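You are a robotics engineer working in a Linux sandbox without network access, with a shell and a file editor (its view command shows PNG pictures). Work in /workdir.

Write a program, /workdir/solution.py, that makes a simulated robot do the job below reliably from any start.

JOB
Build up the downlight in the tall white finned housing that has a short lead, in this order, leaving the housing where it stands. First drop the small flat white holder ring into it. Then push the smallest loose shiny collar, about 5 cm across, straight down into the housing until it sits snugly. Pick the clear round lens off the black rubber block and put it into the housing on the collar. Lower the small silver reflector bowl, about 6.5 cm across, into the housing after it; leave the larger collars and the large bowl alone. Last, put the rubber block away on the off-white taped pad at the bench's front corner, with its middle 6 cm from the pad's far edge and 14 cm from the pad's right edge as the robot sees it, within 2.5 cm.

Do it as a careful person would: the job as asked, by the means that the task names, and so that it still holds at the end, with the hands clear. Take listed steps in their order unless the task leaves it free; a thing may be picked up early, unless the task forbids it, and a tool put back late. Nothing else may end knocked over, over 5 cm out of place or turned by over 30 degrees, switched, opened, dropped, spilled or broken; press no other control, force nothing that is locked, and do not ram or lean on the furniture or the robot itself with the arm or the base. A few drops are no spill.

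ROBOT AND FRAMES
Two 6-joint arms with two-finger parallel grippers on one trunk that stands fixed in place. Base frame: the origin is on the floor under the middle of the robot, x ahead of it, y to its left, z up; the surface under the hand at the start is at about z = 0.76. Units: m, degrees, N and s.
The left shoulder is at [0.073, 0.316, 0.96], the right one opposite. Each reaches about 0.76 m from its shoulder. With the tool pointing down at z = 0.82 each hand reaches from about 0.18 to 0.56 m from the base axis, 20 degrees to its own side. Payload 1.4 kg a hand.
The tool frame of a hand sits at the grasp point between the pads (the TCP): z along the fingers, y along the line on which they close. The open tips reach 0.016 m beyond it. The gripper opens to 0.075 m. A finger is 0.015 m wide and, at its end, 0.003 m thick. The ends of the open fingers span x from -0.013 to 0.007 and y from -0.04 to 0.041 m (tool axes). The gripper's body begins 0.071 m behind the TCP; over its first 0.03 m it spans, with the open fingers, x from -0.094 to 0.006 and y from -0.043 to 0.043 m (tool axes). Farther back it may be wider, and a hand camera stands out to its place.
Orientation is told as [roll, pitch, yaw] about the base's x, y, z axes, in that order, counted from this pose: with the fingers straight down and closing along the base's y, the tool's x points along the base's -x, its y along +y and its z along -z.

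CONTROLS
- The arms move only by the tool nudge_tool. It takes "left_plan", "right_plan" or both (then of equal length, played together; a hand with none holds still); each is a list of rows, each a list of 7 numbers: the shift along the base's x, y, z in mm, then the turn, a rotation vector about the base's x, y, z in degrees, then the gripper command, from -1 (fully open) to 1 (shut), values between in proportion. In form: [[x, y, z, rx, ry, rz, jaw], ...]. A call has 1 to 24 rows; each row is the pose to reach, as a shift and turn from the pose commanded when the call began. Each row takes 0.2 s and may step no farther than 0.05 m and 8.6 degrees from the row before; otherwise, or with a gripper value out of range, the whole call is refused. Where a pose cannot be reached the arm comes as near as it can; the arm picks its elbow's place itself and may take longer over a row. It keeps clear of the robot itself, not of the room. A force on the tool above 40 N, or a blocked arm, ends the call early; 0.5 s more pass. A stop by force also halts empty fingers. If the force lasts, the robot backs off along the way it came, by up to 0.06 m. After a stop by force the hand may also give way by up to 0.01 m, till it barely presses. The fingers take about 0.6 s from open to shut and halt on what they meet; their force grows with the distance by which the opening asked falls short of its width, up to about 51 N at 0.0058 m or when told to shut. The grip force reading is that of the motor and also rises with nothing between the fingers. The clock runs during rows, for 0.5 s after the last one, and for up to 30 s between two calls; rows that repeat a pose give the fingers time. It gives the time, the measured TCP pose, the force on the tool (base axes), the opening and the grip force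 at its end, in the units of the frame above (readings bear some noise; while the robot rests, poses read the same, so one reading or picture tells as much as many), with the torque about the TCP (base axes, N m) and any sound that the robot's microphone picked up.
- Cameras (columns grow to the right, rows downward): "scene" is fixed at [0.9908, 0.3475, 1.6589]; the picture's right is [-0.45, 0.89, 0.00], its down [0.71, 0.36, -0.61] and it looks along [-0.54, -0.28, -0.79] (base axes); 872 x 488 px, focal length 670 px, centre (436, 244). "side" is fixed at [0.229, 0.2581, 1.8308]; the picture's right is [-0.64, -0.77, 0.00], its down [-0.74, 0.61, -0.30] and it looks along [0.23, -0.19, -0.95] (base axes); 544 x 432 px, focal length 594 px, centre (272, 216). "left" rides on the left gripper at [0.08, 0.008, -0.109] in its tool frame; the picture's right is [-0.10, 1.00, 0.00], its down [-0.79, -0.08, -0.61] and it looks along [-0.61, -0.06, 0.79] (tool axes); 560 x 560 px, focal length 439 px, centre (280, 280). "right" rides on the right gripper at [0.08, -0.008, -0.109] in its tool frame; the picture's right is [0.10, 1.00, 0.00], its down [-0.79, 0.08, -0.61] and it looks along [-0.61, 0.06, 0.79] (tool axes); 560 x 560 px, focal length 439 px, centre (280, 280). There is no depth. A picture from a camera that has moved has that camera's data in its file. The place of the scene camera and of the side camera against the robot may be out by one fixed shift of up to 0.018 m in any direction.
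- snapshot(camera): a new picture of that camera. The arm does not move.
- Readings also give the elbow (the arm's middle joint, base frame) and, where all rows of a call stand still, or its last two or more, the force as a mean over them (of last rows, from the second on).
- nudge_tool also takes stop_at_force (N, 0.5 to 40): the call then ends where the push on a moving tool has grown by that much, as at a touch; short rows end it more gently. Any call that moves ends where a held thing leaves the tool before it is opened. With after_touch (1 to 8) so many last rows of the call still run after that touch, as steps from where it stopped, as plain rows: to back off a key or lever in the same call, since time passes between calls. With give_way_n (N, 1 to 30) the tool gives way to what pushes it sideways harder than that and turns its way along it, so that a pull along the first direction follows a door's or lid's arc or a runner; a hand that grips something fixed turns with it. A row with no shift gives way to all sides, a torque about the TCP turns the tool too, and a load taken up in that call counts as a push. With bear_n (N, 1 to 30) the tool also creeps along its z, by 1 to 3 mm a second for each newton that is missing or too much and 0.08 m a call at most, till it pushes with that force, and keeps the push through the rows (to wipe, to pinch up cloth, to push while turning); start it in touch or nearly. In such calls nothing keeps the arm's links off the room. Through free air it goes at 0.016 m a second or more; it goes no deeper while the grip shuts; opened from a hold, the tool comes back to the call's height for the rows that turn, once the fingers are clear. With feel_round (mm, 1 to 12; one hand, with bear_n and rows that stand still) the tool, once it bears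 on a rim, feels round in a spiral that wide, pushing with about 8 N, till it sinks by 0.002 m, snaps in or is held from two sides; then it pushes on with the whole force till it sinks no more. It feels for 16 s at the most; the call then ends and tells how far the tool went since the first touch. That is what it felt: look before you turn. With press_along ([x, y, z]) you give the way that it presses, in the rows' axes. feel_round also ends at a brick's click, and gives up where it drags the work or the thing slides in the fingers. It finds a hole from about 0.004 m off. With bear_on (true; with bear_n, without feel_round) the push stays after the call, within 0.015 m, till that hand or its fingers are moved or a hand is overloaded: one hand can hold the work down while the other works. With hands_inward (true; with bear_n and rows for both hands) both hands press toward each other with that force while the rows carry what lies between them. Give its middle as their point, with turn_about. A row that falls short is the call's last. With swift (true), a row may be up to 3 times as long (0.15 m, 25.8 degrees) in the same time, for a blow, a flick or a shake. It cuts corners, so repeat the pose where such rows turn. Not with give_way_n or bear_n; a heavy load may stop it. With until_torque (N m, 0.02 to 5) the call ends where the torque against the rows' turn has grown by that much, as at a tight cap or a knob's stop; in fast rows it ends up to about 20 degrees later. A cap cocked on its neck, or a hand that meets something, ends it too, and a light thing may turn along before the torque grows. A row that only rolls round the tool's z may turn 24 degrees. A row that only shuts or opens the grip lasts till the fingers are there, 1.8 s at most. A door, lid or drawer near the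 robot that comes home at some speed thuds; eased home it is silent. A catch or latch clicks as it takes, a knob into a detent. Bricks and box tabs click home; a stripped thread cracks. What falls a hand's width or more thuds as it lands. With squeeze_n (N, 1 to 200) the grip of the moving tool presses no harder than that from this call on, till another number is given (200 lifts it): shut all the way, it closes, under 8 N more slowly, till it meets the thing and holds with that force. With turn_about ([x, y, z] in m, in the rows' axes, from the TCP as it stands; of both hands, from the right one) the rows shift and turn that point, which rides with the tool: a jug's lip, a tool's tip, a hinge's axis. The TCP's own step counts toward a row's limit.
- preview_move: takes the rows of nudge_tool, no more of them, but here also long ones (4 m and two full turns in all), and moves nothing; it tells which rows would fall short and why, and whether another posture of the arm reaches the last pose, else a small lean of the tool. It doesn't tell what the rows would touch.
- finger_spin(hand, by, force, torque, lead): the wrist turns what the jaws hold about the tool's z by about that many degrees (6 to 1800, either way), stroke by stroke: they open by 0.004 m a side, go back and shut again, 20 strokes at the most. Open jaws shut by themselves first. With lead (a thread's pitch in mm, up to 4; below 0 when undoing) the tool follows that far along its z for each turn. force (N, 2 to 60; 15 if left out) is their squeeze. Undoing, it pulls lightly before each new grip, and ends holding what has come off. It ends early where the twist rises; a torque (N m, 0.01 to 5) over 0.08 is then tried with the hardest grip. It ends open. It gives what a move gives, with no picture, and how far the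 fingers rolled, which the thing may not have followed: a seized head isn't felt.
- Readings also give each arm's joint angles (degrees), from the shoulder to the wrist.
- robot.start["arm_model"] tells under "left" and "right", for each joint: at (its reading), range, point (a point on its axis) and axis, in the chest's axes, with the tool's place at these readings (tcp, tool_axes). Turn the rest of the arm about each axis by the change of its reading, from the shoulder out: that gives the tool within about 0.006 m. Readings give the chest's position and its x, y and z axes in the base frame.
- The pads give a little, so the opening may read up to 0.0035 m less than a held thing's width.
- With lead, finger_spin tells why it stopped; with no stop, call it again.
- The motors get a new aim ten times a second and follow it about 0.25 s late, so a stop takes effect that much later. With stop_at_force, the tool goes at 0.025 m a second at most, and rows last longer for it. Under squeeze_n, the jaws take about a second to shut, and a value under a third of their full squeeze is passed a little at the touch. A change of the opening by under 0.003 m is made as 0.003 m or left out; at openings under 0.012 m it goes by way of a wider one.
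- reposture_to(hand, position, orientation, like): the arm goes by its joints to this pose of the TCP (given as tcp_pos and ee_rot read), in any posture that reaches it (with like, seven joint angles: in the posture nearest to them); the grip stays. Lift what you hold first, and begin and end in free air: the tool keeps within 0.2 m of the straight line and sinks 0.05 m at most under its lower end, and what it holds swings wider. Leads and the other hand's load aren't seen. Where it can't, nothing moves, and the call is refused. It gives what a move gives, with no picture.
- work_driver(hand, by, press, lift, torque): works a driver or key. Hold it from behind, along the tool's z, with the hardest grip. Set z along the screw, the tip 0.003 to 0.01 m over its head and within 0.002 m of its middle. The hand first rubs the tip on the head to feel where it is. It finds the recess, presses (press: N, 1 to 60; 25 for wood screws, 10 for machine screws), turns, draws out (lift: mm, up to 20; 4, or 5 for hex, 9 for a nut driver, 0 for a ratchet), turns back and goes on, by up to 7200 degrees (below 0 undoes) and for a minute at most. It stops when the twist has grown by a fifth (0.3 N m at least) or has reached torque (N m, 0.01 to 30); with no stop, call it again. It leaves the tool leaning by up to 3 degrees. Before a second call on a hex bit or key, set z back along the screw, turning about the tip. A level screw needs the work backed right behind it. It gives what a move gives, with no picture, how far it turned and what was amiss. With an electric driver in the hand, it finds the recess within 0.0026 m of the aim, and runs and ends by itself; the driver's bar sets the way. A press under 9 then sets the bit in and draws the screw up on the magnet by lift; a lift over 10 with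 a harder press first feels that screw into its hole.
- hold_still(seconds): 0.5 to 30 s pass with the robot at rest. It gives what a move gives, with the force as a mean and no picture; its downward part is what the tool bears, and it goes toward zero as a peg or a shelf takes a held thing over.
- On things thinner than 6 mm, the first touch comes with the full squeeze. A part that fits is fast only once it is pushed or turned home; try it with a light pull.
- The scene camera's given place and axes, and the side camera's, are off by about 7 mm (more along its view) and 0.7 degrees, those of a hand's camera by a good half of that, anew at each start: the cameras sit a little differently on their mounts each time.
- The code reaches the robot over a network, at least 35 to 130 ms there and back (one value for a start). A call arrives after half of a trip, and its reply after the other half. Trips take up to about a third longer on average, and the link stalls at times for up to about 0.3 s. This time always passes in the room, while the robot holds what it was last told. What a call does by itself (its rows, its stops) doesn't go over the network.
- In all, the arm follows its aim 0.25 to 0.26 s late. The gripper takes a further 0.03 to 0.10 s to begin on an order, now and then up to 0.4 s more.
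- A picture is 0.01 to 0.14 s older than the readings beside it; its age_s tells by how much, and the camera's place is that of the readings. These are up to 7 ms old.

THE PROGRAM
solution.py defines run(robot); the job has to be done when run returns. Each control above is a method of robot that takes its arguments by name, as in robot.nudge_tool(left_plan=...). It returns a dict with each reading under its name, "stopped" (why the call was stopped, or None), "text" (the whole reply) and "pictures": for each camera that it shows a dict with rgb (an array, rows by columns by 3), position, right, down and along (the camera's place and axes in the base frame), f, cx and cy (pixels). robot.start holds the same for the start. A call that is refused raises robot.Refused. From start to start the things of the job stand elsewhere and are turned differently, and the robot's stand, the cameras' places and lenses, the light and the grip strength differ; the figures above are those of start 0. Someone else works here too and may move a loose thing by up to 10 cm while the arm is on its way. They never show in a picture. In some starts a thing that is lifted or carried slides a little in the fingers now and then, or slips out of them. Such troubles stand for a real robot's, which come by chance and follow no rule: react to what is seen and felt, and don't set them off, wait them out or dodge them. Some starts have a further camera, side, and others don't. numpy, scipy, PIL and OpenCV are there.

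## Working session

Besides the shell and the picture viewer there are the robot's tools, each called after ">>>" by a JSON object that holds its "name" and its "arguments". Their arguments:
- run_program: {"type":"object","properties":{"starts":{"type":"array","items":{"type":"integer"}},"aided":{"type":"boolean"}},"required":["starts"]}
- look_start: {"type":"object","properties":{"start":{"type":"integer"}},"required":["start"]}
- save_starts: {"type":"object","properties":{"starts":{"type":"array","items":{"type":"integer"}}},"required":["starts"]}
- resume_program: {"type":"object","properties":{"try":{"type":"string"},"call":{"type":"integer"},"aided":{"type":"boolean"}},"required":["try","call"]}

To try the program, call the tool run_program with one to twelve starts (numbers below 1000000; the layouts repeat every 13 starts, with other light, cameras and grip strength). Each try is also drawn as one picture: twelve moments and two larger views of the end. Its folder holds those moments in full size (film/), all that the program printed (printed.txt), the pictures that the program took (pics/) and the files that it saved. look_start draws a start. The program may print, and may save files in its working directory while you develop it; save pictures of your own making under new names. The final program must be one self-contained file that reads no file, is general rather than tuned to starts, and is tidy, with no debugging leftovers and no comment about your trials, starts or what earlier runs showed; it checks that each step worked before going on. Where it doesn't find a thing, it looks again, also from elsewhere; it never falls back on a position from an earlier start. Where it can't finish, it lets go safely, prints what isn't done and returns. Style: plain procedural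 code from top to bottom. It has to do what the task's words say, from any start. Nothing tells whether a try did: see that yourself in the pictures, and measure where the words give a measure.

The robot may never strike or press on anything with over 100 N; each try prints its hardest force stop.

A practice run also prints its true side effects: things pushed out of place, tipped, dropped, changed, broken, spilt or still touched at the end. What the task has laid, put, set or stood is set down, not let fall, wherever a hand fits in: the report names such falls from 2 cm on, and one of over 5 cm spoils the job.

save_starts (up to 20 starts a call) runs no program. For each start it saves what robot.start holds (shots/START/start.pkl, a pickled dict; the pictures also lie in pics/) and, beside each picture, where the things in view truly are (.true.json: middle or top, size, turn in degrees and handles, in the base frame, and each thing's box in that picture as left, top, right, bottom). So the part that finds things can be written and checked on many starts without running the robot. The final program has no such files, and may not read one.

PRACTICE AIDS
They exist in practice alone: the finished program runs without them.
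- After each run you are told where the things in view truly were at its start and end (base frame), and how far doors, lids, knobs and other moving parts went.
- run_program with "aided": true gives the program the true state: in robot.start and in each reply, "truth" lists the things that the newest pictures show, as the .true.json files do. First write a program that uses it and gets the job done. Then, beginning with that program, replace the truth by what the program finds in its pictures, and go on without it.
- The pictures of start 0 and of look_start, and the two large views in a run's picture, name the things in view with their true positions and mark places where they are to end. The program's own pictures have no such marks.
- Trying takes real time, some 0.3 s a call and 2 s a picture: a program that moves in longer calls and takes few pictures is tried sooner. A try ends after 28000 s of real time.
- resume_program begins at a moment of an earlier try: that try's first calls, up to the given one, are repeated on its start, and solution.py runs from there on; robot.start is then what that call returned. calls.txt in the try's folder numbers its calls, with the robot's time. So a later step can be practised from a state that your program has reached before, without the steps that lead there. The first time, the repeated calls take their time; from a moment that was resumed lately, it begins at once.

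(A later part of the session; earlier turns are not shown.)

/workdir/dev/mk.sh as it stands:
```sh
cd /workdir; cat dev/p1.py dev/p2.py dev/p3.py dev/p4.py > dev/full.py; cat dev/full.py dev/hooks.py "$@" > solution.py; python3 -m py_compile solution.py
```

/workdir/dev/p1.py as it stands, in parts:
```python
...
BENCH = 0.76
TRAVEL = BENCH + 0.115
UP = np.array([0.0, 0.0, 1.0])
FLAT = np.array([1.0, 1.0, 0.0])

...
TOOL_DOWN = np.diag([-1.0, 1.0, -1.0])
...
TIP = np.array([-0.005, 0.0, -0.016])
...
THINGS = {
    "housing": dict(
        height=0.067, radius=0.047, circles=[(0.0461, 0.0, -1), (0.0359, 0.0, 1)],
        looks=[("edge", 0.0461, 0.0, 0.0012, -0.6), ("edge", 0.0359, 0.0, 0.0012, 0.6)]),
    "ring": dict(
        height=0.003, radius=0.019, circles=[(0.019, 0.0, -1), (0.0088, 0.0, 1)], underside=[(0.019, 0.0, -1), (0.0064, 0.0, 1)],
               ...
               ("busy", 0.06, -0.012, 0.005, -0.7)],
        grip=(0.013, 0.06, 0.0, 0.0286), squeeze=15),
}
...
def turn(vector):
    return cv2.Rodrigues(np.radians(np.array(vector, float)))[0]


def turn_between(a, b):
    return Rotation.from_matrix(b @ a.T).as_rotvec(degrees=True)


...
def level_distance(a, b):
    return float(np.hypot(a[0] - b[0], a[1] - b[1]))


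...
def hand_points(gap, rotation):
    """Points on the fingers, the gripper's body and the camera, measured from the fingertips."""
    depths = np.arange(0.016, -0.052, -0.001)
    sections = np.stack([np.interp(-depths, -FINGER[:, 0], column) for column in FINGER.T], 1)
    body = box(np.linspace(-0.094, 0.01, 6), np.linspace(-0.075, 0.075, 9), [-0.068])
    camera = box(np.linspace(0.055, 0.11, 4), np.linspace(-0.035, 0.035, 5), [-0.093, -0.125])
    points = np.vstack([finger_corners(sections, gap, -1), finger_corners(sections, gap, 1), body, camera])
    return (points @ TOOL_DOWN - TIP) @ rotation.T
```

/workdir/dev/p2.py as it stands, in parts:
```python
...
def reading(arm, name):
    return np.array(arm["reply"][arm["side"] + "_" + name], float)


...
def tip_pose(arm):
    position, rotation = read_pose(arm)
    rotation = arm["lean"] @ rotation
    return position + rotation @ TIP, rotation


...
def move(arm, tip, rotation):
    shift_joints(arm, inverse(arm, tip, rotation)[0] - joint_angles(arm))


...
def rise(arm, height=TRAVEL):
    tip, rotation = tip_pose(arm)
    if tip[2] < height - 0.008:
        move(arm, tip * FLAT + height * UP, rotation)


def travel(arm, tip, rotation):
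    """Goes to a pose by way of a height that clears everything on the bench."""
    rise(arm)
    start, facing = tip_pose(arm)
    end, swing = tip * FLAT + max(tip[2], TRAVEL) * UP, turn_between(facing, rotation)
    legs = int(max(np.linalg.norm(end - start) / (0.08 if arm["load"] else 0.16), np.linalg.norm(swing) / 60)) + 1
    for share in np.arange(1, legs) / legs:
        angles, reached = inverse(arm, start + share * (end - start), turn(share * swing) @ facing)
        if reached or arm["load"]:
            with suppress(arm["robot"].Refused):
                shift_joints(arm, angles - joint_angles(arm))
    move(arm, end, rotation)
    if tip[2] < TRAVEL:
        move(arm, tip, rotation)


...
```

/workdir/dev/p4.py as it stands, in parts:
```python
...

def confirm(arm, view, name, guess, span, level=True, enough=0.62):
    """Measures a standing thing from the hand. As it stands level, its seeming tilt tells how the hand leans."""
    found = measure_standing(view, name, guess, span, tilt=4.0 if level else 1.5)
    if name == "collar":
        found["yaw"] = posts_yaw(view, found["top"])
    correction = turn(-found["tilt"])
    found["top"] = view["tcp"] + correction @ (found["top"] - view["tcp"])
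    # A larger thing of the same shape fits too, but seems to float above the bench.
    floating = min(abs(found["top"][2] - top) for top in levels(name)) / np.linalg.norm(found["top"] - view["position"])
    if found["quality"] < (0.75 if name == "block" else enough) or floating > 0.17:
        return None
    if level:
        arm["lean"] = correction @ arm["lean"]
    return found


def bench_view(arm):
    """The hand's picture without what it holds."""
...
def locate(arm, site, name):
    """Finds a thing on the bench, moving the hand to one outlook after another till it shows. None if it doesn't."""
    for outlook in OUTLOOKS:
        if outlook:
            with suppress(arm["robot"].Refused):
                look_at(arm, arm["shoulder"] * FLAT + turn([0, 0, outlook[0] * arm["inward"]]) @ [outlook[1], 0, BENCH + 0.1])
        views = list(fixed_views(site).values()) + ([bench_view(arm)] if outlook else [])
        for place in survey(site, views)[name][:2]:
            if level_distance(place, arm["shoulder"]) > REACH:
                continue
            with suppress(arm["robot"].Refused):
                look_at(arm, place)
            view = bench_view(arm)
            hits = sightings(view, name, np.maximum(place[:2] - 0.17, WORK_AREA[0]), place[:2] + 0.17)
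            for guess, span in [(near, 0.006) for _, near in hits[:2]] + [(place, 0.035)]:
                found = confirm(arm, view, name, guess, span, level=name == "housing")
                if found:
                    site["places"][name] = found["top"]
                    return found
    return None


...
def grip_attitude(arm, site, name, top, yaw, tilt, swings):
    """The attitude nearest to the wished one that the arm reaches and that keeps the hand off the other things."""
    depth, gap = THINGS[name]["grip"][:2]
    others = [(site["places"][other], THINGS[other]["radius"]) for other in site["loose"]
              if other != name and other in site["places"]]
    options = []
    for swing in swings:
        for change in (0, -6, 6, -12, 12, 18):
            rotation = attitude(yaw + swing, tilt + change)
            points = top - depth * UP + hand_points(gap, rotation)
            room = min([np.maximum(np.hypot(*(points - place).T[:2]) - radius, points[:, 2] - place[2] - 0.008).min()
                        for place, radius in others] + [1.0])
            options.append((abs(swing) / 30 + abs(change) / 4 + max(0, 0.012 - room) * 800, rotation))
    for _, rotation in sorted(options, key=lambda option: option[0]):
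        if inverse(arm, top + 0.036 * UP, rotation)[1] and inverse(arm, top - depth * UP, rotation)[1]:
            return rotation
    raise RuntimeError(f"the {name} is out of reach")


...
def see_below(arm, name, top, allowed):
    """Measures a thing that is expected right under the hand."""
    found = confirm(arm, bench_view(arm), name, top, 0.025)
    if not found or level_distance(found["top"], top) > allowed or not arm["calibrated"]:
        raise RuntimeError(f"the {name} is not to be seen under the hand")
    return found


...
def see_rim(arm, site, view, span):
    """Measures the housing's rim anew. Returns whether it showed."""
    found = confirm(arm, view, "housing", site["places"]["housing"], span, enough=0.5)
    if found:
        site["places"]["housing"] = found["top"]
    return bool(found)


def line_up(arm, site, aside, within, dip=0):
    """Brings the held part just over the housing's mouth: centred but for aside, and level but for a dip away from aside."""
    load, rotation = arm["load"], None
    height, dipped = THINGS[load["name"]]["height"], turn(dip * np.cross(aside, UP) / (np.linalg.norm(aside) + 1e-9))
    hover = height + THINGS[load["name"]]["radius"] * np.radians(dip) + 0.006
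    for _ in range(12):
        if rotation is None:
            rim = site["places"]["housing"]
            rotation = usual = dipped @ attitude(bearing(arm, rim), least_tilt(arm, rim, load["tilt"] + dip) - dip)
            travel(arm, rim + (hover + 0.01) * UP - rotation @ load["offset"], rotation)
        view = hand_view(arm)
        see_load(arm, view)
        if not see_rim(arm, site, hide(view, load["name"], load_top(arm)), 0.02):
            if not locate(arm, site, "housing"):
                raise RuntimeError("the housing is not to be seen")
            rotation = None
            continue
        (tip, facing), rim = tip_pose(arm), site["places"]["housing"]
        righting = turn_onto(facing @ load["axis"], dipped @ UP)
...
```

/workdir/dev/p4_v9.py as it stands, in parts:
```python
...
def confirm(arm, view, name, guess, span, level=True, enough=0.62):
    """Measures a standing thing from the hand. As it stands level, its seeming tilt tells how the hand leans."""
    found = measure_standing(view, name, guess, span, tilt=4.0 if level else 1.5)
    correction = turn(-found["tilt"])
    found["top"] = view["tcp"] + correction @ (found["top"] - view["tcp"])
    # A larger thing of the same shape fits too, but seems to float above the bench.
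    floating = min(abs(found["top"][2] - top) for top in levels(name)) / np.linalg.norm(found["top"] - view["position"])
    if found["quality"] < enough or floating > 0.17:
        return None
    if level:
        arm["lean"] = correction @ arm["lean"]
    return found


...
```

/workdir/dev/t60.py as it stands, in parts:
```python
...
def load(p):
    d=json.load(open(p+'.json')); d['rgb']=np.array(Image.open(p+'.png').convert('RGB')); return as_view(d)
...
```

```bash
cd /workdir; cat > /tmp/ed.py <<'EOF'
def sub(path, a, b):
    s=open(path).read(); assert s.count(a)==1,(path,a,s.count(a)); open(path,'w').write(s.replace(a,b))
sub('dev/p1.py','TRAVEL = BENCH + 0.115\n','TRAVEL = BENCH + 0.115\n')
sub('dev/p1.py','grip=(0.013, 0.06, 0.0, 0.0286)','grip=(0.013, 0.052, 0.0, 0.0286)')
sub('dev/p1.py','TRAVEL = BENCH + 0.115\n','TRAVEL = BENCH + 0.115\nSKIM = BENCH + 0.043\n')
sub('dev/p1.py','''    return (points @ TOOL_DOWN - TIP) @ rotation.T
''','''    return (points @ TOOL_DOWN - TIP) @ rotation.T


def room_beside(points, name, top):
    """How far the points keep from the side or the top of a standing thing."""
    return np.maximum(np.hypot(*(points - top).T[:2]) - THINGS[name]["radius"], points[:, 2] - top[2] - 0.008).min()
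''')
sub('dev/p2.py','''def travel(arm, tip, rotation):
    """Goes to a pose by way of a height that clears everything on the bench."""
    rise(arm)
    start, facing = tip_pose(arm)
    end, swing = tip * FLAT + max(tip[2], TRAVEL) * UP, turn_between(facing, rotation)
''','''def travel(arm, tip, rotation, height=TRAVEL):
    """Goes to a pose by way of a height that clears everything on the way."""
    rise(arm, height)
    start, facing = tip_pose(arm)
    end, swing = tip * FLAT + max(tip[2], height) * UP, turn_between(facing, rotation)
''')
sub('dev/p2.py','''    if tip[2] < TRAVEL:
        move(arm, tip, rotation)
''','''    if tip[2] < height:
        move(arm, tip, rotation)
''')
sub('dev/p4.py','''    if found["quality"] < (0.75 if name == "block" else enough) or floating > 0.17:''','''    if found["quality"] < enough or floating > 0.17:''')
sub('dev/p4.py','''found = confirm(arm, view, name, guess, span, level=name == "housing")''','''found = confirm(arm, view, name, guess, span, 0.75 if name == "block" else 0.62, level=name == "housing")''')
sub('dev/p4.py','''def confirm(arm, view, name, guess, span, level=True, enough=0.62):''','''def confirm(arm, view, name, guess, span, enough, level=True):''')
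sub('dev/p4.py','''confirm(arm, bench_view(arm), name, top, 0.025)''','''confirm(arm, bench_view(arm), name, top, 0.025, 0.56 if name == "block" else 0.62)''')
sub('dev/p4.py','''site["places"]["housing"], span, enough=0.5)''','''site["places"]["housing"], span, 0.5)''')
sub('dev/p4.py','''    others = [(site["places"][other], THINGS[other]["radius"]) for other in site["loose"]
              if other != name and other in site["places"]]
''','''    others = [other for other in site["loose"] if other != name and other in site["places"]]
''')
sub('dev/p4.py','''            room = min([np.maximum(np.hypot(*(points - place).T[:2]) - radius, points[:, 2] - place[2] - 0.008).min()
                        for place, radius in others] + [1.0])
''','''            room = min(room_beside(points, other, site["places"][other]) for other in others)
''')
sub('dev/p4.py','''def line_up(arm, site, aside, within, dip=0):''','''def skim(arm, rim, tip, rotation):
    """Carries a flat part low, and lifts it only beside the housing: after a longer fall it could roll away."""
    start, facing = tip_pose(arm)
    low, swing, stop = max(start[2], SKIM), turn_between(facing, rotation), None
    for share in np.linspace(0, 1, 50):
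        place, turned = (start + share * (tip - start)) * FLAT + low * UP, turn(share * swing) @ facing
        if room_beside(place + hand_points(reading(arm, "finger_gap"), turned), "housing", rim) < 0.02:
            break
        stop = place, turned
    if stop and level_distance(stop[0], start) > 0.02:
        travel(arm, *stop, height=low)
    travel(arm, tip + 0.004 * UP, rotation, height=tip[2] + 0.004)


def line_up(arm, site, aside, within, dip=0):''')
sub('dev/p4.py','''            travel(arm, rim + (hover + 0.01) * UP - rotation @ load["offset"], rotation)
''','''            over = rim + (hover + 0.01) * UP - rotation @ load["offset"]
            if height < 0.01:
                skim(arm, rim, over, rotation)
            else:
                travel(arm, over, rotation)
''')
EOF
python3 /tmp/ed.py && sh dev/mk.sh && grep -n "loose" dev/p4.py | head -20; cat dev/sm.sh; cat dev/cs.sh
```

```text
13:    """The heights at which the top of a loose thing can be."""
19:    """Places between two corners where a loose thing seems to stand, as (score, place), the best first."""
32:    for name in site["loose"]:
106:    others = [other for other in site["loose"] if other != name and other in site["places"]]
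327:def sink_loose(arm, site, aside, within):
333:                depth_that_fits(max(thing["loosen"], thing["grip"][3]), rotation, aside - offset, 0.002))
387:            sunk = sink_loose(arm, site, clipped(site["aside"], farthest), within)
394:                touch_down(arm, rim[2] + 0.002 - depth_that_fits(THINGS[name]["loosen"], rotation, tip - rim, 0.0))
395:            release(arm, THINGS[name]["loosen"])
399:                    set_gap(arm, THINGS[name]["loosen"])
446:    top = reach_in(arm, site, aside, THINGS["collar"]["seat"], THINGS["collar"]["loosen"])
498:                site["loose"].remove(name)
542:    site["loose"].append("block")
578:                loose=["housing", "ring", "reflector", "lens", "collar"],
# one line a start: how each part came to lie
for d in /workdir/runs/$(printf %03d $1)_start*; do echo "$(basename $d) $(for p in ring collar lens reflector; do grep -A6 "release $p" $d/dbg.txt | grep -B3 -m1 'XXXX' ; grep -B1 -A3 "release $p" $d/dbg.txt | grep -o "TRUE \[('$p[^)]*), ('housing', [^]]*\]" | tail -2 | python3 -c "
import sys,re
o=[]
for l in sys.stdin:
    n=[float(x) for x in re.findall(r'-?\d+\.?\d*',l)]
    o.append('(%.0f,%.0f z%.0f t%d)'%((n[0]-n[6])*1e3,(n[1]-n[7])*1e3,n[4]*1e3,n[3]))
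print('$p'[:3],'>'.join(o),end=' ')"; done) pokes $(grep -c '> sink_close' $d/dbg.txt)"; done
# compact trace: cs.sh run start from to
awk -v p="$3" -v q="$4" 'index($0,p){c=1} c&&q!=""&&index($0,q){exit} c{print}' /workdir/runs/$(printf %03d $1)_start$2/dbg.txt | grep -v "<travel\|<rise\|rise<\|^> line_up\|TRUE" | sed 's/^ *//; s/  */ /g; s/\[ /[/g; s/ H \[[0-9 -]*\] t0//; s/ err .*//; s/ gap \([0-9.]*\/\)/ \1/; s/ F \[[^]]*\]//; s/confirm housing/rim/' | cut -c1-${W:-130}
```

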